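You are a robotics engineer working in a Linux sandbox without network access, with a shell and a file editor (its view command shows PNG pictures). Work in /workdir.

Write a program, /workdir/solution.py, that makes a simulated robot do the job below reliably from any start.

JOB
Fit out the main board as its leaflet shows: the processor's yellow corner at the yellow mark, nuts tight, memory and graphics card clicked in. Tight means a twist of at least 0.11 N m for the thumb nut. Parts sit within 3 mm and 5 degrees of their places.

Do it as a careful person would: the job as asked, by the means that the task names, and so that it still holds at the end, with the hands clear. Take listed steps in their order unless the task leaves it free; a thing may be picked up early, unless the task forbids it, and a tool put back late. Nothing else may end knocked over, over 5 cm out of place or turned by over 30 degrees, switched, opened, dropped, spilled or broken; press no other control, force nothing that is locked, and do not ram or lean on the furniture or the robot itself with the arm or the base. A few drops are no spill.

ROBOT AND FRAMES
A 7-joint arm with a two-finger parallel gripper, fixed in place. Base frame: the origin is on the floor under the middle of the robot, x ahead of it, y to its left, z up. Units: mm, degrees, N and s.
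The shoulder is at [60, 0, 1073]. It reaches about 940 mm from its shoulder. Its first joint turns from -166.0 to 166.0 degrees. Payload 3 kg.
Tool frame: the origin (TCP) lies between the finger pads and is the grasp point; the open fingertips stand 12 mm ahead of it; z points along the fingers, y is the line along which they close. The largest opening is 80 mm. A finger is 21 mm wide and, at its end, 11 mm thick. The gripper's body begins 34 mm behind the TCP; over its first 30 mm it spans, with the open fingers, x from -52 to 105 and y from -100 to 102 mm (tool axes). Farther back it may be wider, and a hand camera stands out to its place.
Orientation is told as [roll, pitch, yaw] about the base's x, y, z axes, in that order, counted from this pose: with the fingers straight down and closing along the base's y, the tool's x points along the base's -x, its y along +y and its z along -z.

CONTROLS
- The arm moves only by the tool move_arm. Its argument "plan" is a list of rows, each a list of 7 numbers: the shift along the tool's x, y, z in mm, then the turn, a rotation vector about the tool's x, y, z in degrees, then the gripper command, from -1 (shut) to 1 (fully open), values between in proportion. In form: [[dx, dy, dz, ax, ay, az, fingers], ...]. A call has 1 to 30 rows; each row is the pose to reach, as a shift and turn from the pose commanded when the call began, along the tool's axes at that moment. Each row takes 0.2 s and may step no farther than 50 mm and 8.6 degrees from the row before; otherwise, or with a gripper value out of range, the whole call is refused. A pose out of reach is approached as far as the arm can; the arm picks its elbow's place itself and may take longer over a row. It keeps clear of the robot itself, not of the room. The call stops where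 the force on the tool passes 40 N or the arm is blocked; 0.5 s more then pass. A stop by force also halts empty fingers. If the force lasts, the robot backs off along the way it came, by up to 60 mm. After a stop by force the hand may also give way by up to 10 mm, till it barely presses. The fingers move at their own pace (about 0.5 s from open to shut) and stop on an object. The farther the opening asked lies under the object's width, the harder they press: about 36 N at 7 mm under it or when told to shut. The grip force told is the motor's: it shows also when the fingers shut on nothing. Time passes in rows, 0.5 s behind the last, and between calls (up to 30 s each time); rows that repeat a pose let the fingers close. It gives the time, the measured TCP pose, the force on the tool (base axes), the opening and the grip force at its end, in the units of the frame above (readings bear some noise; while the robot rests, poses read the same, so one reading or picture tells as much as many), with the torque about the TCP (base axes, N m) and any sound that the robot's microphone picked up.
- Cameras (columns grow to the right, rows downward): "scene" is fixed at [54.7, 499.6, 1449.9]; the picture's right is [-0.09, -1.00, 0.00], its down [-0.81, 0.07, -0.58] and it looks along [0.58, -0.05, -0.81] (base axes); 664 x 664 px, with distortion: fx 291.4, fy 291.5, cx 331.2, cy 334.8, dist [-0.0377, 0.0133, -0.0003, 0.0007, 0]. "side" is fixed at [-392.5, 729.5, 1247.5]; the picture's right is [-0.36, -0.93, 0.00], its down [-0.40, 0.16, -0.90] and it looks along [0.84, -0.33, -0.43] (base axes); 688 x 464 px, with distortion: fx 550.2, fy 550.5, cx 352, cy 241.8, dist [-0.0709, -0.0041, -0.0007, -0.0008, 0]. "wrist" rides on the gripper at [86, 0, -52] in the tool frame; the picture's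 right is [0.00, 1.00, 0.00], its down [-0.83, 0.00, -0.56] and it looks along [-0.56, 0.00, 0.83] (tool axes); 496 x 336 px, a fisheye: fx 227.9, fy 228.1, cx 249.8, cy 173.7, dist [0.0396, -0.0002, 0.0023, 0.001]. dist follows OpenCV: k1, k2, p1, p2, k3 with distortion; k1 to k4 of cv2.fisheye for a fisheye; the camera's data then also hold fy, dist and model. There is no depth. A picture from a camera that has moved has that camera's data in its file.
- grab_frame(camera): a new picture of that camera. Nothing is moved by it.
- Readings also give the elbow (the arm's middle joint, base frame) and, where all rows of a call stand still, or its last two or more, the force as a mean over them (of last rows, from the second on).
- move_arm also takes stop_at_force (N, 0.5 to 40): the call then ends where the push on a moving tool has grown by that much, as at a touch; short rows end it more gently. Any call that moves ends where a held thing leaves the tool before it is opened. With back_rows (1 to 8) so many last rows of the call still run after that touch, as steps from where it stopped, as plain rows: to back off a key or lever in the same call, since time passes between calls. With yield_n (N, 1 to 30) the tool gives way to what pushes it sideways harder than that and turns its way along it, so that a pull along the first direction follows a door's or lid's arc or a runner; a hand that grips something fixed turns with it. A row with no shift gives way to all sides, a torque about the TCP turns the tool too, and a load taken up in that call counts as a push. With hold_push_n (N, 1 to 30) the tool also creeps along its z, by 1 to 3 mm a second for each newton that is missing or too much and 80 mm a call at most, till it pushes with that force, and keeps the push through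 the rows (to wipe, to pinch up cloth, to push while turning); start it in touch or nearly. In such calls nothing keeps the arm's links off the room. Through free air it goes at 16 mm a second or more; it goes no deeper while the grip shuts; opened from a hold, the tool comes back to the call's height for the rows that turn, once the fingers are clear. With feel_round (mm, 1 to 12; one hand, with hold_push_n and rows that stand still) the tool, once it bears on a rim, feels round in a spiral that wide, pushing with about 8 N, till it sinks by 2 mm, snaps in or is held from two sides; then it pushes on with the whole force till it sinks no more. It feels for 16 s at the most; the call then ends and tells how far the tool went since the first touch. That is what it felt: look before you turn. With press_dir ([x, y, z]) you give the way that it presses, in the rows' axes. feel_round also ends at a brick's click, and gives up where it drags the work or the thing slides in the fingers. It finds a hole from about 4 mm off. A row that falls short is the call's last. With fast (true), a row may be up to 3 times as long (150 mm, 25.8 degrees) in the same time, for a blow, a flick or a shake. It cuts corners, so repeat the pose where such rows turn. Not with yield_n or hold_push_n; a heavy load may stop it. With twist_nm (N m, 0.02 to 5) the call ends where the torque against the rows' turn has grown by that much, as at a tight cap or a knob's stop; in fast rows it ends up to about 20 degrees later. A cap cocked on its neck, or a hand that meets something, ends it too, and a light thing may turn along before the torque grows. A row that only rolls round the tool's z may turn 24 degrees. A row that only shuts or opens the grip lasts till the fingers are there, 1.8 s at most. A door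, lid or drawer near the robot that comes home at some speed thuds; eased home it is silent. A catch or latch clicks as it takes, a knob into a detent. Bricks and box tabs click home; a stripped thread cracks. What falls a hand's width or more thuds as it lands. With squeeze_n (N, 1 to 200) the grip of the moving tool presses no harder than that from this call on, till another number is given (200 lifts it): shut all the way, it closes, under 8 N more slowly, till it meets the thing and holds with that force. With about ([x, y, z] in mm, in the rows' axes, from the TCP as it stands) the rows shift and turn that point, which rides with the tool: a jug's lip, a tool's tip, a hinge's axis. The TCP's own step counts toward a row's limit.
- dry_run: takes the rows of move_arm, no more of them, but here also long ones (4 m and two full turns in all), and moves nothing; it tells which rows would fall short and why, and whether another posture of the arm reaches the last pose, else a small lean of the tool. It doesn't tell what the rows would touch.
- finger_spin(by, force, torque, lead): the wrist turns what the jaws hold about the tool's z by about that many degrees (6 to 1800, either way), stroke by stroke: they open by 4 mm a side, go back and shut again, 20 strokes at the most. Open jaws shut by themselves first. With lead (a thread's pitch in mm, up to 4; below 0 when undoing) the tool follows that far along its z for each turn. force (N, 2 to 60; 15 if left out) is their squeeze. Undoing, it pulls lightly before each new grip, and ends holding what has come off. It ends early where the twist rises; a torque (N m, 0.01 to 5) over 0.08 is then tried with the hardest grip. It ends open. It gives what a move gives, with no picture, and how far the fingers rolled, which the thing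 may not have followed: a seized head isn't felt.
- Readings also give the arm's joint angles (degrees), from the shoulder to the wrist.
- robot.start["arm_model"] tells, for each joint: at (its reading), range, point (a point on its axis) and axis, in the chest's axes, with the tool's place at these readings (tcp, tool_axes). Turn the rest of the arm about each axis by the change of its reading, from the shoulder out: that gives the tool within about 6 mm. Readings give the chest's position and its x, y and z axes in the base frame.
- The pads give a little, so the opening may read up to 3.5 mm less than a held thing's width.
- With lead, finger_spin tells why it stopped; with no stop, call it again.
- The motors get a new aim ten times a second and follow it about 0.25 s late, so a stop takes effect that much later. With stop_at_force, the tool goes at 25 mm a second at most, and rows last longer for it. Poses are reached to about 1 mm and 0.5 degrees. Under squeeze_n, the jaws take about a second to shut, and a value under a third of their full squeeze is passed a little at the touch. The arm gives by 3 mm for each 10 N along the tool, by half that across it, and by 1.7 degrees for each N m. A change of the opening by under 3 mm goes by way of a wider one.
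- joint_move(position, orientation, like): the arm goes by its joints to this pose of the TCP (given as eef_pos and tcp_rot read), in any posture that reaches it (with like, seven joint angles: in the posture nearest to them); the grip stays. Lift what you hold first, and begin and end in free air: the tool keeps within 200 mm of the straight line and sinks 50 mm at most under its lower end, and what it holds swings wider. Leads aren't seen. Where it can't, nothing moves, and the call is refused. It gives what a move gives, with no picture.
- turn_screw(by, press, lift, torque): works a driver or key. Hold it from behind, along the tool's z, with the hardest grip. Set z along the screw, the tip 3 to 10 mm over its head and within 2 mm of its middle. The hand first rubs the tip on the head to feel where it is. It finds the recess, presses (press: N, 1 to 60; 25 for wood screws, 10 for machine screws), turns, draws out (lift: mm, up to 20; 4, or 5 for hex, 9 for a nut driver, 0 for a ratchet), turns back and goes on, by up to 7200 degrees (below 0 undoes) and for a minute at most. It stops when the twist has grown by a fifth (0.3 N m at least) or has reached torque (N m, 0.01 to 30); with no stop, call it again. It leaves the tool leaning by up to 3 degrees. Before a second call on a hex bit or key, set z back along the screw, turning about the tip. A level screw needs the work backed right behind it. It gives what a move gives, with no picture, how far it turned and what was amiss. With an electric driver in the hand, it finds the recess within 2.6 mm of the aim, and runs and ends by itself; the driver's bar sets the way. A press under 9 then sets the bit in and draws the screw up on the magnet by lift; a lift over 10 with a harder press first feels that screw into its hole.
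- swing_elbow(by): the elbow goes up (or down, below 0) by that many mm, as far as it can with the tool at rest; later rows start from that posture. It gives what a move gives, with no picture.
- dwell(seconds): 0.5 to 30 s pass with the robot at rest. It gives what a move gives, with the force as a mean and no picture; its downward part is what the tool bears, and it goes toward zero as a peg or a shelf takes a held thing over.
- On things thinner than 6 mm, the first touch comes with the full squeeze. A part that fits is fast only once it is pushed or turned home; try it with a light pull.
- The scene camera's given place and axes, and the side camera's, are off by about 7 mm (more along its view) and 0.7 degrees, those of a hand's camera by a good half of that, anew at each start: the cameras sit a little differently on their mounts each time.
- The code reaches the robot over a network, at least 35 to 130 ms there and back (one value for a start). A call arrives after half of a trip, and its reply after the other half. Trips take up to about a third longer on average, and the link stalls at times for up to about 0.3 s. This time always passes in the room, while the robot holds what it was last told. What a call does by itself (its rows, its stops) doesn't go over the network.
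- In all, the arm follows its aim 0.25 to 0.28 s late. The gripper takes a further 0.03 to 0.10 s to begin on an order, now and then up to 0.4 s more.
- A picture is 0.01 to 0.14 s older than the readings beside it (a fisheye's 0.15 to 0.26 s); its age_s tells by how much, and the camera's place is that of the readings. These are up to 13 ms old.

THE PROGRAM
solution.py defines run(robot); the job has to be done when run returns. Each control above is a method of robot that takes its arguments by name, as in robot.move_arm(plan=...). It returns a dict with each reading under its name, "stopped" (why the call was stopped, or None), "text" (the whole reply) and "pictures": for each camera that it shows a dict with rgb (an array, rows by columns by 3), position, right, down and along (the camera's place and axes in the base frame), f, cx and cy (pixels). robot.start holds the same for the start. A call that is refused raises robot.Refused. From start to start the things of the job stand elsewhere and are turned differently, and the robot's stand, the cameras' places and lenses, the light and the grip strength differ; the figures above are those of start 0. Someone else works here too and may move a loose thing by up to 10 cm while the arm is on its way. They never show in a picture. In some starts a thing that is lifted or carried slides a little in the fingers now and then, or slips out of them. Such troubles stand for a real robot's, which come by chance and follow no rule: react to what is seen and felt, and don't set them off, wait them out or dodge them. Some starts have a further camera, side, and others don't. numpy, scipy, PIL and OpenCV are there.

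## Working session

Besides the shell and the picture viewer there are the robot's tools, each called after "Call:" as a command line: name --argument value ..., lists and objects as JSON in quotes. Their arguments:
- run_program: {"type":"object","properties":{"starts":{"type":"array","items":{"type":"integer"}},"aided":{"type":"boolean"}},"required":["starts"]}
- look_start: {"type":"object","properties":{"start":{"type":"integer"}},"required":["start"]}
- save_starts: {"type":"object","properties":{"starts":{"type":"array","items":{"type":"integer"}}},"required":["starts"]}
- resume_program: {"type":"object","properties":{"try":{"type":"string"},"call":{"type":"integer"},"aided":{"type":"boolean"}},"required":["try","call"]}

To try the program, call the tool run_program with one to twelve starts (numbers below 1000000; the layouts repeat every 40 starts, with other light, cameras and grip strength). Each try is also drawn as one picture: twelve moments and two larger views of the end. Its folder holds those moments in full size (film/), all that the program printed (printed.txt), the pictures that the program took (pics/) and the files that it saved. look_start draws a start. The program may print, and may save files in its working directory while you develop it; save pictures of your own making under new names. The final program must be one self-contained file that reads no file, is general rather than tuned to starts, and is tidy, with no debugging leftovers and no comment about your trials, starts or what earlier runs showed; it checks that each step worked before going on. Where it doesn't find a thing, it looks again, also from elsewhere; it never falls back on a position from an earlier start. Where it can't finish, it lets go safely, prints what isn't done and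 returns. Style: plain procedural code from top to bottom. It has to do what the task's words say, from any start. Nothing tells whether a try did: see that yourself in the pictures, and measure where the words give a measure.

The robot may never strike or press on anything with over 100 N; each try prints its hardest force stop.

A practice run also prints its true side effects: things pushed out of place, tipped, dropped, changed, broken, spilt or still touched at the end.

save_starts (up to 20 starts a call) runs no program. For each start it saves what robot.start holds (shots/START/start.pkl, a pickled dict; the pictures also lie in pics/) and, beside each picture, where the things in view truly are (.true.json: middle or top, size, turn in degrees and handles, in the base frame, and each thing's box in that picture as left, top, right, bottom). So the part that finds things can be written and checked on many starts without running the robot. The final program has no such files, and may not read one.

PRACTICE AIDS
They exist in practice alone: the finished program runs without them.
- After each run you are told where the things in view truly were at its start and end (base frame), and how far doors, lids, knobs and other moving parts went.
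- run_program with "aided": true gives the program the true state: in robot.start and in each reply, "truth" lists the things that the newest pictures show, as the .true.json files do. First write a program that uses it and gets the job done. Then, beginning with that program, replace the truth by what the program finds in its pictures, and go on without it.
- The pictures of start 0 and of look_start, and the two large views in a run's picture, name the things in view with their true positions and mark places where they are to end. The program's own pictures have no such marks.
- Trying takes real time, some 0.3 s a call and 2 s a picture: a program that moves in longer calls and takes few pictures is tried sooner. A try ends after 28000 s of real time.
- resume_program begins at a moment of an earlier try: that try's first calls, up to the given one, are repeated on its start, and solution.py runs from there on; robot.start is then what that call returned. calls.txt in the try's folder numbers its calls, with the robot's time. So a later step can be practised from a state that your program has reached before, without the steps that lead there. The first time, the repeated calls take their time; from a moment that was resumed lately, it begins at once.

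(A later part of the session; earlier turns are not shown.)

```bash
cd /workdir; cat src/60_handle.py src/65_drag.py
```

```text
# ---------------------------------------------------------------- picking up

def grip(x, y, z, yaw, pitch=0.0):
    """The tool in a part's frame: its fingertips' middle at a place, its fingers pointing down the part's z."""
    return shift(x, y, z) @ spin(z=yaw) @ spin(y=pitch) @ DOWNWARD @ shift(z=-12)


def lean_of(tool):
    return tilt_of(tool @ DOWNWARD)


def strain(pose):
    """A cost for tool poses at or beyond the arm's limits."""
    return 10 * max(overreach(pose), 0) + 3 * max(abs(wrist_roll(pose) + 45) - 150, 0)


def awkwardness(tool):
    """A cost for coming down to a tool pose, whatever stands in the way."""
    return strain(tool) + strain(raised(tool, 45)) + abs(wrist_roll(tool) + 20) / 30 + lean_of(tool) / 2


def crowding(tool, opening, things):
    """A cost for coming down to a tool pose close by things, or where the hand has met something before."""
    room = room_along([raised(tool, height) for height in (0, 12, 30)], hand_points(opening), things)
    met = [other for other in state["met"] if gap(other, tool)[0] < 10 and abs(other[:3, 1] @ tool[:3, 1]) > 0.9
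           and other[2, 3] > tool[2, 3] - 2]
    return 4 * max(7 - room, 0) + 100 * max(0.5 - room, 0) + 30 * len(met)


def cheapest(options, extra):
    """The least total cost of options (cost, choice) with a further cost that is slow to tell, and its choice."""
    best = np.inf, None
    for cost, choice in sorted(options, key=lambda option: option[0]):
        if cost < best[0]:
            best = min(best, (cost + extra(choice), choice), key=lambda option: option[0])
    return best


def nut_grips():
    """By the head, from above at best; a nut held otherwise is set down and taken anew, once or twice."""
    forms = [(0, 0, 0, 12), (12, 0, 0, 7), (30, 0, 0, 1),  # cost, pitch, the head beside the pads' middle, its depth
             *[(cost, k * pitch, 0, depth) for pitch in (7, 11, 15, 20, 27) for k in (-1, 1)
               for cost, depth in ((45, 8), (60, 1))],
             (45, -42, 5, 2), (90, -135, 5, 0), (90, 160, 0, 1),
             *[(110 + abs(side) + 8 - 2 * depth, 90, side, depth) for side in (0, -7, 7) for depth in (2, 4)],
             *[(120, k * pitch, 0, 2) for pitch in (60, 75, 105, 120) for k in (-1, 1)]]
    heads = [(cost, shift(z=7) @ spin(y=pitch) @ DOWNWARD @ shift(side, 0, depth - 12), 15)
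             for cost, pitch, side, depth in forms]
    ends = [(125 + abs(side), spin(x=90) @ grip(side, 0, -3, yaw), 26) for side in (0, -6, 6) for yaw in (0, 180)]
    return [(cost, spin(z=yaw) @ holding, width) for cost, holding, width in heads + ends for yaw in range(0, 360, 15)]


def stick_grips():
    """From above; a leaning stick with one pad at its top and the other's tip on its face; a flat one by its edges."""
    grips = [(cost + z, grip(0, 0, z, yaw), 7) for cost, yaw in ((0, 90), (20, 270)) for z in (0.5, 6)]
    for side in (-1, 1):
        for slant in range(10, 66, 3):
            sine, cosine = np.sin(np.radians(slant)), np.cos(np.radians(slant))
            depth = min(31 * cosine - 7 * sine, 18)
            width = (7 + depth * sine) / cosine
            corner = shift(3.5 * side, 0, 20.5) @ spin(y=-side * slant)
            grips += [(50 + slant / 3 + 6 * max(slant - 58, 0), corner @ grip(-side * width / 2, 0, -depth, yaw), width)
                      for yaw in (90, 270)]
        grips += [(150 + abs(x) / 2 - 2 * depth, stick_face(side) @ grip(x, 0, -depth, yaw, pitch), 41)
                  for x in (0, -20, 20) for depth, pitch in ((2.6, 0), (9, 0), (0.5, -12), (0.5, 12)) for yaw in (0, 180)]
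    return grips


# The ways to hold each part: a cost, the tool in the part's frame, and the width between the fingers.
GRIPS = {
    "processor": [(cost, grip(0, 0, z, yaw), 40) for cost, z in ((0, -1.5), (20, -0.5)) for yaw in (0, 90, 180, 270)],
    "water block": [(cost + abs(pitch) / 3, grip(0, 0, z + abs(pitch) / 4, yaw, pitch), 50)
                    for cost, z in ((0, -7), (10, -3)) for pitch in (0, -8, 8, -16, 16) for yaw in (0, 90, 180, 270)],
    "thumb nut": nut_grips(),
    "memory stick": stick_grips(),
    "graphics card": [(0, grip(-8, 0, 24, 0), 37), (20, grip(8, 0, 24, 180), 37)],
}


def ready(kind, holding):
    """Tells whether a part can be fitted in this grip."""
    return kind == "water block" or lean_of(holding) < 5


def seats(kind, place, holding):
    """The part's possible frames on the board, each with a cost for this grip."""
    yaws = {"water block": (0, 180), "thumb nut": range(0, 360, 15)}.get(kind, (0,))
    return [(awkwardness(state["board"] @ place @ spin(z=yaw) @ holding), place @ spin(z=yaw)) for yaw in yaws]


def bystanders(place):
    """Beside the holder, things that the job does not use may stand close to a part."""
    x, y, _ = carry(inverse(state["holder"]), place)
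    beside = abs(x) > 122.5 and ground_under(place) == TABLE_Z
    return [(state["holder"], [block_of(x + np.sign(x) * 122, y, 100, 200, -9, 49)])] if beside else []


def plan_grasp(part, place):
    """The best grip for a loose part: its cost, and the tool in the part's frame with the width and the opening."""
    kind, pose, things = part["kind"], part["pose"], obstacles(but=part)
    unknown = bystanders(pose[:3, 3])

    def extra(choice):
        holding, _, opening = choice
        cost = crowding(pose @ holding, opening, things)
        cost += np.clip(-8 * room_along([pose @ holding], hand_points(opening), unknown), 0, 50)
        if kind != "thumb nut" and ready(kind, holding):
            cost += min(seat_cost for seat_cost, _ in seats(kind, place, holding))
        return cost

    options = []
    for cost, holding, width in GRIPS[kind]:
        tool = pose @ holding
        if lean_of(tool) < 53 and abs(tool[2, 1]) < (0.14 if kind == "thumb nut" else 0.5):
            cost += awkwardness(tool)
            options += [(cost, (holding, width, width + 12)), (cost + 20, (holding, width, width + 6))]
    return cheapest(options, extra)


def has_fallen(part):
    return part["slack"] == FALLEN_SLACK or on_board(part["pose"][:3, 3])


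def see_again(part, views):
    """Brings a loose part's pose up to date from close pictures. Tells by how much it changed."""
    kind, before = part["kind"], part["pose"]
    spot, mix, least, size = PARTS[kind]["spot"]
    shown = plainest(kind, views, before[:3, 3])
    found = [loose_fit(kind, before, shown, part["slack"])]
    found[0]["share"] += 0.02
    if found[0]["share"] < 0.67 or kind == "thumb nut" or has_fallen(part):
        near = patches(shown[-1], carry(before, spot), 30, mix, least, size, 1)
        found += [sighting(kind, views, patch) for patch in near or [carry(before, spot)]]
    seen = clearest(found)
    debug("see", kind, P(seen["pose"]), [round(f["share"], 2) for f in found], "fallen" * (seen["slack"] == FALLEN_SLACK))
    if seen["share"] < (0.47 if has_fallen(seen) else 0.52):
        forget(part)
        if seen["share"] < 0.4:
            state["empty"].append((kind, carry(before, spot)))
        raise Trouble(f"the {kind} is no longer where it was seen")
    part.update(seen)
    return gap(before, part["pose"])


def see_held(view):
    """Brings the held part's pose in the hand up to date from a picture; it may have slid since it was gripped."""
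    held, tool = state["held"], view["tool"]
    outline = PARTS[held["kind"]]["outline"]
    pose, share = fit(outline, tool @ held["gripped"], [view], (0.4, 0.7, 0.4, 0.5, 0.3, 0.7), (4, 3, 2, 2), axes=tool)
    if share < 0.85 * held["share"]:
        slid = [raised(tool @ held["gripped"], z) for z in np.arange(-15, 6, 2.5)]
        other = best_fit(outline, slid, [view], (0.6, 0.7, 2, 0.7, 2, 0.7), reaches=(5, 4, 3, 2, 2), axes=tool)
        debug("slid?", round(share, 2), round(other[1], 2))
        if other[1] > share + 0.12:
            pose, share = other
            held["gripped"] = inverse(tool) @ pose
    debug("held", D(inverse(tool) @ pose @ inverse(held["pose"])), round(share, 2))
    if share < 0.4 or not holds():
        raise Trouble(f"the {held['kind']} is not seen in the hand")
    held.update(pose=inverse(tool) @ pose, share=max(share, 0.75))


def hold(part, width):
    """Notes that the fingers have shut on a part."""
    gripped = inverse(state["tool"]) @ part["pose"]
    state["held"] = {"kind": part["kind"], "pose": gripped, "gripped": gripped, "width": width, "share": 0.85,
                     "from": part["pose"], "troubles": 0}
    brief("shut")
    if not holds():
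        raise Trouble(f"the fingers missed the {part['kind']}")


def holds():
    """Tells whether the fingers stand as wide as the held part is."""
    return abs(state["width"] + 1 - state["held"]["width"]) < 3


def reach_round(tool, name):
    """Lowers the open fingers gently round a thing."""
    settle(raised(tool, 40), 1.2)
    if not move(raised(tool, 1), step=4, stop_at_force=6) and state["tool"][2, 3] > tool[2, 3] + 1.5:
        state["met"].append(tool)
        raise Trouble(f"the hand met something on its way to the {name}")
    settle(tool, 0.6)


def scoop(part):
    """Squeezes a leaning memory stick lightly while the hand rises, till it stands upright between the pads."""
    along = np.sign(part["pose"][:3, 1] @ state["tool"][:3, 0])
    set_fingers(0, squeeze=4)
    for _ in range(10):
        brief("scoop")
        if state["width"] < 8.5:
            break
        move(raised(state["aim"], 3), step=1, rest=2)
    set_fingers(0)
    hold(dict(part, pose=state["tool"] @ inverse(grip(0, 0, 12, -90 * along))), 7)
    state["held"]["loosely"] = True


def pick_up(kind, place):
    """Takes a loose part of this kind and lifts it clear."""
    part = min(loose_parts(kind), key=lambda part: plan_grasp(part, place)[0] + 300 * (part["share"] < SURE))
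    middle, yaw = part["pose"][:3, 3], bearing(part["pose"][:3, 3])
    if kind in ("memory stick", "graphics card"):
        yaw = yaw_of(part["pose"]) + (90 if kind == "memory stick" else 0)
    turn = -55 if wrap(yaw - bearing(middle)) > 0 else 55
    views = [look(middle, 150, yaw + turn, 50)]
    if not has_fallen(part):
        see_again(part, views)
    if has_fallen(part):
        views.append(look(middle, 150, yaw - turn, 50))
        see_again(part, views)
    for _ in range(3):
        cost, choice = plan_grasp(part, place)
        if cost > 400:
            raise Trouble(f"the {kind} cannot be reached where it lies")
        holding, width, opening = choice
        debug("grasp", kind, round(cost), D(holding), "w %.0f %.0f" % (width, opening), "tool", P(part["pose"] @ holding @ DOWNWARD))
        set_fingers(opening)
        travel(raised(part["pose"] @ holding, 45))
        views.append(snap())
        if np.less(see_again(part, views), (4, 8)).all():
            break
    reach_round(part["pose"] @ holding, kind)
    forget(part)
    if kind == "memory stick" and 5 < lean_of(holding) < 70:
        scoop(part)
    else:
        set_fingers(0)
        hold(part, width)
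    go(raised(state["aim"], 25), step=6, rest=2)


# ---------------------------------------------------------------- setting down and taking anew

def let_go(opening=None):
    """Opens the fingers a little and draws them up."""
    state["held"] = None
    set_fingers(opening or state["width"] + 8)
    go(raised(state["aim"], 45), step=15, rest=2)


def touch_down(tool, margin):
    """Lowers the held part till it touches, which is expected within a margin of this tool pose."""
    travel(raised(tool, margin + 20))
    if move(raised(tool, margin), step=4, stop_at_force=5):
        settle(raised(tool, margin), 1.0)
        move(raised(tool, -margin), step=1.2, stop_at_force=3)
    brief("touch down " + D(inverse(tool) @ state["tool"]))
    if not holds():
        raise Trouble(f"the {state['held']['kind']} has left the hand")


def set_down(pose, rest):
    """Leaves the held part at a pose, from which it is expected to come to a rest."""
    kind = state["held"]["kind"]
    touch_down(pose @ inverse(state["held"]["pose"]), 8)
    let_go()
    expect(kind, rest)


def cheapest_stand(poses, extra=lambda pose: 0):
    """Of poses on the holder for the held part, the one that suits the hand and keeps clear of the loose parts."""
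    held, things = state["held"], obstacles()
    points = box_points(PARTS[held["kind"]]["boxes"], 8)

    def further(pose):
        room = clearance(carry(pose, points), loose_things(state["loose"]))
        return crowding(pose @ inverse(held["pose"]), held["width"] + 8, things) + 10 * max(18 - room, 0) + extra(pose)

    return cheapest([(awkwardness(pose @ inverse(held["pose"])), pose) for pose in poses], further)[1]


def nut_rise(pose):
    """How high a nut's middle lies over its lowest point."""
    return max(radius * np.hypot(*pose[:2, 2]) - z * pose[2, 2] for z, radius in ((-13, 5), (1, 7.9), (13, 7.9)))


def settled_nut(pose):
    """The pose in which a nut comes to rest when it is let go."""
    heading = np.degrees(np.arctan2(pose[1, 2], pose[0, 2]))
    rest = frame(pose[:3, 3], (0, 0, heading)) @ spin(y=0 if tilt_of(pose) < 20 else 90 if tilt_of(pose) < 140 else 180)
    return raised(rest, nut_rise(rest) - nut_rise(pose))


def turn_nut(place):
    """Sets a nut that is held aslant down on the holder: upright if the hand can lean that far, else on its side."""
    held = state["held"]["pose"]
    askew = np.degrees(np.arctan2(-held[0, 2], -held[2, 2])) if abs(held[1, 2]) < 0.7 else 90
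    upright = abs(askew) < 50
    lean = -np.clip(askew, -39, 39) if upright else np.sign(askew) * np.clip(abs(askew), 90, 110) - askew
    spots = ([(*PEDESTAL, 9), (45, 0, 6)] if upright else []) + [(x, y, 0) for x in (15, 90) for y in (-75, -50)]
    turns = yawed(range(0, 360, 20), spin(y=lean) @ DOWNWARD @ frame(turn=turn_of(held)))
    poses = [raised(shift(*carry(state["holder"], spot)) @ turn, nut_rise(turn)) for spot in spots for turn in turns]
    pose = cheapest_stand(poses, lambda pose: 0 if upright else
                          plan_grasp({"kind": "thumb nut", "pose": settled_nut(pose)}, place)[0])
    debug("turn nut", round(askew), round(lean), P(pose), "tool", P(pose @ inverse(held) @ DOWNWARD))
    set_down(pose, settled_nut(pose))


def lean_stick():
    """Lays a flat memory stick half over a pair of the holder's clips, so that it tips into the gap beside them."""
    side = -np.sign(state["held"]["pose"][2, 0])
    flat = spin(z=90 + 90 * side) @ spin(y=-90 * side)  # the same face up, and its top toward x
    poses = [state["holder"] @ shift(-72.5, -6) @ spin(z=yaw) @ shift(8.5, 0, 18.5) @ flat for yaw in (0, 180)]
    aside = [state["holder"] @ shift(95, -30, 3.5) @ spin(z=yaw) @ flat for yaw in (0, 180)]
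    pose = cheapest_stand(poses + aside, lambda pose: 100 * (pose[2, 3] < HOLDER_Z + 10))
    debug("lean stick", D(inverse(state["holder"]) @ pose))
    tipped_over = raised(pose, -6) @ spin(y=30 * side)
    set_down(pose, tipped_over if pose[2, 3] > HOLDER_Z + 10 else pose)


def put_aside():
    """Sets the held part down, a nut on a free spot of the holder and another part where it was taken."""
    held, pose = state["held"], state["held"]["from"]
    if held["kind"] == "thumb nut":
        turns = yawed(range(0, 360, 30), DOWNWARD @ frame(turn=turn_of(held["pose"])))
        pose = cheapest_stand([raised(shift(*carry(state["holder"], (x, y, 0))) @ turn, nut_rise(turn))
                               for x in (15, 90) for y in (-75, -50) for turn in turns])
    set_down(pose, pose)


def grip_anew():
    """Stands the held memory stick on the holder, where it keeps upright between the loosened pads, and grips it anew."""
    yaw = 90 if state["held"]["pose"][0, 1] < 0 else 270
    pose = cheapest_stand([state["holder"] @ shift(x, -40, 20.5) @ spin(z=turn) for x in (0, 95) for turn in (0, 180)])
    tool = pose @ grip(0, 0, 0.5, yaw)
    touch_down(tool, 16)
    state["held"] = None
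    set_fingers(9.5)
    settle(tool, 0.6)
    set_fingers(0)
    pose, share = fit(memory_outline, pose, [snap()], (5, 0.5, 0.4, 0.5, 0.3, 0.7), (10, 7, 5, 3, 2, 2), axes=state["tool"])
    debug("anew", D(inverse(tool) @ pose), round(share, 2))
    hold({"kind": "memory stick", "pose": pose}, 7)
    go(raised(state["aim"], 25), step=6, rest=2)
# ---------------------------------------------------------------- bringing things within reach

# Sturdy places to pinch, with their widths and the fingers' opening: the board's port block and power socket,
# and the holder's empty processor stand.
BOARD_HANDLES = [*[(grip(95.5, y, 9.5, yaw), 17, 26) for y in (-70, -29, 12) for yaw in (90, 270)],
                 *[(grip(-94.5, y, 4, yaw), 11, 16.5) for y in (-55, -30) for yaw in (90, 270)]]
HOLDER_HANDLES = [(grip(*PEDESTAL, 2.5, yaw), 30, 39) for yaw in (90, 270)]


def drag(name, handles, way, lift=0.0):
    """Pinches the board or the holder and slides it over the table, with all that lies on it."""
    things, options = obstacles(), []
    for holding, width, opening in handles:
        tool = state[name] @ holding
        options.append((awkwardness(tool) + strain(shift(*way) @ tool), (tool, width, opening)))
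    cost, (tool, width, opening) = cheapest(options, lambda handle: crowding(handle[0], handle[2], things))
    debug("drag", name, way, width, round(cost))
    if cost > 150:
        raise Trouble(f"the {name} cannot be reached")
    set_fingers(opening)
    travel(raised(tool, 45))
    reach_round(tool, name)
    set_fingers(0)
    start, aim = state["tool"][:3, 3], state["aim"]
    slide = [raised(aim, lift), *path(raised(aim, lift), raised(shift(*way) @ aim, lift), 5), *[shift(*way) @ aim] * 3]
    arrived = abs(state["width"] + 1 - width) < 3 and follow(slide, stop_at_force=25)
    brief("dragged")
    moved = shift(*((state["tool"][:3, 3] - start) * (1, 1, 0)))
    if name == "holder":
        for part in state["loose"]:
            part["pose"] = moved @ part["pose"] if on_holder(part["pose"][:3, 3]) else part["pose"]
        state["holder drawn"] = moved @ state["holder drawn"]
    state[name] = moved @ state[name]
    let_go(opening)
    if not arrived:
        state["met"].append(tool)
        raise Trouble(f"the {name} did not slide")


def way_in(tools, points, others):
    """The slide toward the table's front that brings the tool poses within reach, and its points past other things."""
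    options = []
    for turn in (0, -15, 15, -30, 30):
        direction = carry(spin(z=yaw_of(state["holder"]) + turn), (0, -1, 0))
        for length in range(20, 150, 5):
            if max(overreach(shift(*(length * direction)) @ tool) for tool in tools) < -10:
                room = min(clearance(points + step * direction, others) for step in range(5, length + 1, 5))
                options.append((abs(turn) + length + 100 * max(3 - room, 0), length * direction))
                break
    if not options:
        raise Trouble("a place is too far away")
    return min(options, key=lambda option: option[0])[1]


def fetch_board():
    """Draws the board nearer if a place on it that is still to be filled lies out of reach."""
    tools = [raised(state["board"] @ place @ GRIPS[kind][0][1], height)
             for kind, place in STEPS[len(state["fitted"]):] for height in (0, 45)]
    if max(map(overreach, tools)) > 0:
        points = carry(state["board"], box_points(BOARD_BOXES[:1], 10))
        way = way_in(tools, points, [(state["holder"], HOLDER_BOXES[:1])] + loose_things(state["loose"]))
        check_board()
        drag("board", BOARD_HANDLES, way)
        check_board()


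def fetch_holder(kind):
    """Draws the holder nearer if a part of this kind stands on it out of reach."""
    parts = [part for part in loose_parts(kind) if on_holder(part["pose"][:3, 3])]
    poses = [part["pose"] if tilt_of(part["pose"]) < 10 else shift(*part["pose"][:3, 3]) @ shift(z=-10) for part in parts]
    tools = [raised(pose @ GRIPS[kind][0][1], height) for pose in poses for height in (0, 45)]
    if tools and max(map(overreach, tools)) > 0:
        points = carry(state["holder"], box_points(HOLDER_BOXES[:1], 10))
        beside = [part for part in state["loose"] if not on_holder(part["pose"][:3, 3])]
        way = way_in(tools, points, [(state["board"], BOARD_BOXES[:1])] + loose_things(beside))
        find_holder()
        drag("holder", HOLDER_HANDLES, way)


def return_holder():
    """Slides the holder back by as much as it was drawn, with its front lifted over the table's edge."""
    way = -state["holder drawn"][:3, 3]
    if np.linalg.norm(way) > 15:
        find_holder()
        drag("holder", HOLDER_HANDLES, way, 6)
```

```bash
cd /workdir; cat src/70_fit.py dev/tail_common.py dev/lg.sh dev/ed.py dev/layouts.py
```

```text
# ---------------------------------------------------------------- fitting

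# For each part: the height over its seat from which it is aimed, how exactly, and the height under which it is in.
ENTRY = {"processor": (5.5, 0.35, 1.4), "water block": (15, 0.7, 4), "thumb nut": (13.5, 0.5, 6.2),
         "memory stick": (14, 0.6, 7), "graphics card": (14, 0.5, 2.5)}
PITCH = 0.8  # of the studs' thread
TIGHT = 0.11  # N m


def over(seat, height):
    """The tool's pose with the held part so high over its seat."""
    return raised(state["board"] @ seat, height) @ inverse(state["held"]["pose"])


def offset_from(seat):
    """The held part's frame, told from its seat."""
    return inverse(state["board"] @ seat) @ state["tool"] @ state["held"]["pose"]


def aim_at(seat, height, within):
    """Holds the part exactly over its seat, by pictures that show both."""
    for _ in range(4):
        settle(over(seat, height), within)
        view = snap()
        see_held(view)
        if not see_board(view):
            raise Trouble("the main board is no longer where it was seen")
        debug("aim", D(offset_from(seat)))
        if np.linalg.norm(offset_from(seat)[:2, 3]) < within and offset_from(seat)[2, 3] > height - 2:
            return


def push_down(force, rows, **options):
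    send([state["aim"]] * rows, hold_push_n=force, press_dir=list(map(float, -state["aim"][2, :3])), **options)


def set_in(place):
    """Carries the held part to its place and lowers it in. Returns the seat that it took."""
    kind = state["held"]["kind"]
    aim_height, within, inside = ENTRY[kind]
    for _ in range(3):
        seat = cheapest(seats(kind, place, inverse(state["held"]["pose"])),
                        lambda seat: crowding(over(seat, 4), state["width"] + 9, obstacles()))[1]
        travel(over(seat, aim_height + 18))
        view = snap()
        see_held(view)
        if see_board(view):
            break
        check_board()
    for attempt in range(4):
        aim_at(seat, aim_height, within)
        move(over(seat, -3), step=1.2, stop_at_force=4)
        brief("down " + D(offset_from(seat)))
        if offset_from(seat)[2, 3] > inside:
            push_down(9 if kind in ("memory stick", "graphics card") else 4, 7)
            brief("lean " + D(offset_from(seat)))
        if offset_from(seat)[2, 3] > inside and attempt and not state["clicked"]:
            push_down(7, 3, feel_round=1.5)
            brief("feel " + D(offset_from(seat)))
        if offset_from(seat)[2, 3] <= inside or state["clicked"]:
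            return seat
        go(raised(state["aim"], aim_height - offset_from(seat)[2, 3]), step=3)
    raise Trouble(f"the {kind} does not go in")


def press_home(seat):
    """Pushes the held part down till its latch has clicked, and eases off."""
    for force in (15, 22, 28):
        push_down(force, 8)
        brief("press " + D(offset_from(seat)))
        if state["clicked"] and force > 15:
            break
    push_down(2, 3)
    if not state["clicked"]:
        raise Trouble(f"the {state['held']['kind']} did not click in")


def see_fitted(kind, seat, view, heights=(0,)):
    """A part's frame told from its seat, and the share of its outline that shows there."""
    see_board(view)
    place = state["board"] @ seat
    pose, share = best_fit(PARTS[kind]["outline"], [raised(place, z) for z in heights], [view], (1, 1, 2, 1, 1, 1))
    debug("fitted?", kind, D(inverse(place) @ pose), round(share, 2))
    return inverse(place) @ pose, share


def spin_nut(seat, height, **options):
    """One run of finger_spin on a nut so high over its seat. Tells whether the twist rose to the torque asked."""
    set_fingers(24)
    tips = carry(state["board"] @ seat, (0, 0, 17.3 + max(height, 0)))
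    settle(frame(tips, (0, 0, yaw_of(state["tool"]))) @ DOWNWARD, 0.6)
    reply = note(state["robot"].finger_spin(lead=PITCH, **options))
    state.update(aim=state["tool"], opening=state["width"])
    brief("spin %s " % options + D(inverse(state["board"] @ seat) @ state["tool"] @ DOWNWARD))
    return "twist" in (reply["stopped"] or "")


def nut_height(seat):
    """How high the nut under the hand stands over its seat."""
    offset, share = see_fitted("thumb nut", seat, snap(), (0, 2, 4, 6))
    if share < 0.45 or np.linalg.norm(offset[:2, 3]) > 3:
        raise Trouble("the thumb nut is not on its stud")
    return offset[2, 3]


def tighten(seat, height):
    """Spins the nut down its stud, draws it up with the hardest grip, and tests its twist."""
    state["held"] = None
    for _ in range(6):
        seated = spin_nut(seat, height, by=float(np.clip(360 * (height + 0.8) / PITCH, 300, 1200)), force=20, torque=0.08)
        height = nut_height(seat)
        if seated and height < 1.2:
            break
    for reserve in (0.02, 0.015, 0.01, 0.005):
        spin_nut(seat, 0, by=400, force=60, torque=2 * TIGHT)
        if spin_nut(seat, 0, by=60, force=60, torque=TIGHT + reserve) and nut_height(seat) < 1.2:
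            return
    raise Trouble("the thumb nut does not get tight")


def check_fitted(kind, seat):
    """Looks whether a part sits in its place, if need be from a second side."""
    view = snap()
    for turn in (50, -50, None):
        offset, share = see_fitted(kind, seat, view)
        distance, angle = gap(np.eye(4), offset)
        if share > 0.5 and distance < 2.2 and angle < 3.5:
            return
        if turn:
            middle = (state["board"] @ seat)[:3, 3]
            view = look(middle, 170, bearing(middle) + turn, 55)
    raise Trouble(f"the {kind} does not sit in its place")


def take(kind, place):
    """Gets a part into the hand; it is set down and taken anew till it is held as it has to be."""
    for _ in range(8):
        if not state["held"]:
            fetch_board()
            if kind in ("memory stick", "graphics card"):
                fetch_holder(kind)
            pick_up(kind, place)
        if "loosely" in state["held"]:
            grip_anew()
        if ready(kind, inverse(state["held"]["gripped"])):
            return
        if kind == "thumb nut":
            turn_nut(place)
        else:
            lean_stick()
    raise Trouble(f"the {kind} could not be stood upright")


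def resume(kind):
    """Looks at a part that has been let go at its seat. Tells whether it could be finished there."""
    seat, state["placed"] = state["placed"], None
    middle = (state["board"] @ seat)[:3, 3]
    offset, share = see_fitted(kind, seat, look(middle, 150, bearing(middle) + 30, 50), (0, 3, 6, 9))
    if share > 0.5 and kind == "thumb nut":
        state["placed"] = seat
        set_fingers(24)
        travel(frame(middle + (0, 0, 60), (0, 0, bearing(middle) + 45)) @ DOWNWARD)
        tighten(seat, offset[2, 3])
        return True
    if share > 0.5:
        expect(kind, state["board"] @ seat @ offset)
    return False


def install(kind, place):
    """Takes a part and fits it."""
    if state["placed"] is None or not resume(kind):
        take(kind, place)
        state["clicked"] = False
        seat = set_in(place)
        if kind in ("memory stick", "graphics card"):
            press_home(seat)
        state["placed"] = seat
        if kind == "thumb nut":
            tighten(seat, offset_from(seat)[2, 3])
    let_go()
    check_fitted(kind, state["placed"])
    state["fitted"].append((kind, state["placed"]))
    state["placed"] = None


# ---------------------------------------------------------------- the job

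def recover():
    """After a trouble: frees the hand, rises, and looks where the things are now."""
    where, lost = state["tool"][:3, 3], state["held"] is not None and not holds()
    if lost:
        state.update(held=None, empty=[])
    if not state["held"]:
        set_fingers(max(state["opening"], state["width"] + 5))
    move(raised(state["aim"], max(CLEAR_Z + 20 - where[2], 0)), step=8)
    check_board()
    if state["held"]:
        state["held"]["troubles"] += 1
        if state["held"]["troubles"] > 1:
            put_aside()
    if not state["held"] and state["placed"] is None and len(state["fitted"]) < len(STEPS):
        set_fingers(80)
        survey([STEPS[len(state["fitted"])][0]], [np.r_[where[:2], BOARD_Z]] if lost else [])


def persist(action, *arguments):
    """Does a step, and tries again after a trouble."""
    for attempt in range(10):
        try:
            if attempt:
                recover()
            return action(*arguments)
        except Trouble as trouble:
            debug("TROUBLE", trouble)
            brief()
            last = trouble
    raise last


def run(robot):
    begin(robot)
    home = state["tool"]
    try:
        calibrate()
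        survey()
        for kind, place in STEPS:
            debug("=====", kind)
            persist(install, kind, place)
    except (Trouble, robot.Refused) as trouble:
        left = ", ".join(kind for kind, _ in STEPS[len(state["fitted"]):])
        print(f"Stopped: {trouble}. Not fitted: {left}.")
    try:
        if state["held"] and holds():
            put_aside()
        persist(return_holder)
        travel(home)
    except (Trouble, robot.Refused) as trouble:
        print(f"Not tidied up: {trouble}.")


# ======== development hooks
import pickle, time, traceback, glob, os
np.set_printoptions(suppress=True, precision=2, linewidth=200)
_print = print
_out = open("log.txt", "w", buffering=1)
def debug(*a, **k): _print(*a, file=_out)
def print(*a, **k):
    debug(*a)
    if str(a[0] if a else "").startswith(("Stopped", "Not ", "END")): _print(*a)
LOG = {"views": [], "marks": {}, "calls": 0}
_snap = snap
def snap():
    v = _snap()
    import inspect
    v["tag"] = "/".join(f.function for f in inspect.stack()[1:5][::-1]); v["n"] = len(LOG["views"]); v["time"] = state["reply"]["time"]
    LOG["views"].append(dict(v, image=None, mount=state["mount"], board=state.get("board"), holder=state.get("holder"), held=dict(state["held"]) if state["held"] else None, fitted=list(state["fitted"])))
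    print("  #%d t=%.0f"%(v["n"],v["time"]))
    return v
class Counted:
    def __init__(s, r): s.r = r; s.start = r.start; s.Refused = r.Refused
    def __getattr__(s, n):
        f = getattr(s.r, n)
        def g(*a, **k):
            LOG["calls"] += 1
            t = time.time(); r = f(*a, **k); c = LOG.setdefault("real", {}).setdefault(n, [0, 0]); c[0] += 1; c[1] += time.time() - t
            if r.get("heard"): print("   heard", r["heard"], "t", r.get("time"))
            return r
        return g
def plain(): return {k: v for k, v in state.items() if k not in ("robot",)}
def mark(name):
    import copy
    LOG["marks"][name] = (LOG["calls"], copy.deepcopy({k: (v if k != "reply" else {a: b for a, b in v.items() if a != "pictures"}) for k, v in plain().items()}))
    print("MARK", name, "call", LOG["calls"], "t", state["reply"]["time"])
def restore(robot, run, name):
    L = pickle.load(open(glob.glob(f"/workdir/runs/{run}*/log.pkl")[0], "rb"))
    LOG["calls"], s = L["marks"][name]
    state.update(s); state["robot"] = Counted(robot)
def dump():
    LOG["state"] = {k: v for k, v in plain().items() if k != "reply"}
    pickle.dump(LOG, open("log.pkl", "wb"))
def P(T):
    return "(%.2f %.2f %.2f | yaw %.2f tilt %.2f)" % (*T[:3, 3], yaw_of(T), tilt_of(T))
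def D(T): return "(%.2f %.2f %.2f | %.2f %.2f %.2f)" % (*T[:3, 3], *turn_of(T))
def brief(t=""):
    r = state["reply"]
    skip = ('stopped','text','time','eef_pos','tcp_rot','contact_force','mean force','moment','width','gripper_force','joint angles','elbow','chest position','chest axes','pictures','truth','stopped in row',"joints allow a turn about the tool's z of",'stops so far','arm_model')
    print(t, "t", r["time"], "F", r.get("mean force", r["contact_force"]), "M", r["moment"], "w", r["width"], r["gripper_force"], "|", (r["stopped"] or "")[:60], {k: str(v)[:200] for k, v in r.items() if k not in skip and not k.startswith('stopped')} or "")
def truth(name):
    out = {}
    for cam in ("scene", "side"):
        for t in state["robot"].grab_frame(camera=cam)["truth"]:
            if t["name"] == name: out[tuple(t["centre"])] = shift(*t["centre"]) @ spin(z=t["yaw"])
    return list(out.values())
_run = run
def trial(robot): _run(Counted(robot))
T0 = time.time()
def run(robot):
    try: trial(robot)
    except Exception: traceback.print_exc(file=_out); _print("EXC", traceback.format_exc()[-300:])
    finally:
        print("END real %.0f cpu %.0f" % (time.time() - T0, time.process_time()), {k: (v[0], round(v[1])) for k, v in LOG.get("real", {}).items()}, "fitted", len(state.get("fitted", []))); dump()
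#!/bin/bash
# lg.sh run_start [from-pattern count]
grep -v '^  #\|^held\|^board\|^aim' /workdir/runs/$1/log.txt | sed -e 's/ M \[[^]]*\]//' -e 's/stopped in row \([0-9]*\): the force on the tool changed by as much a*/TOUCH \1/' -e 's/the twist at the wrist rose to the torque asked for/TWIST/' -e "s/'fingers rolled'/rolled/" | cut -c1-190
def sub(f,*pairs):
    f='/workdir/src/'+f; s=open(f).read()
    for a,b in pairs:
        assert s.count(a)==1,(f,a,s.count(a)); s=s.replace(a,b)
    open(f,'w').write(s)
def between(f,a,b,new):
    f='/workdir/src/'+f; s=open(f).read(); i=s.index(a); j=s.index(b,i) if b else len(s); open(f,'w').write(s[:i]+new+s[j:])
exec(open('/workdir/dev/env.py').read())
import json
def layout(i):
    th={}
    for c in ('scene','wrist','side'):
        for x in json.load(open(f'/workdir/shots/{i}/pics/000_{c}.true.json'))['things']: th[(x['name'],tuple(x['centre']))]=x
    T={}
    for (n,c),x in th.items(): T.setdefault(n,[]).append(shift(*c)@spin(z=x['yaw']))
    M=T['processor'][0]@shift(-59.5,120,-11)
    return T,M
```

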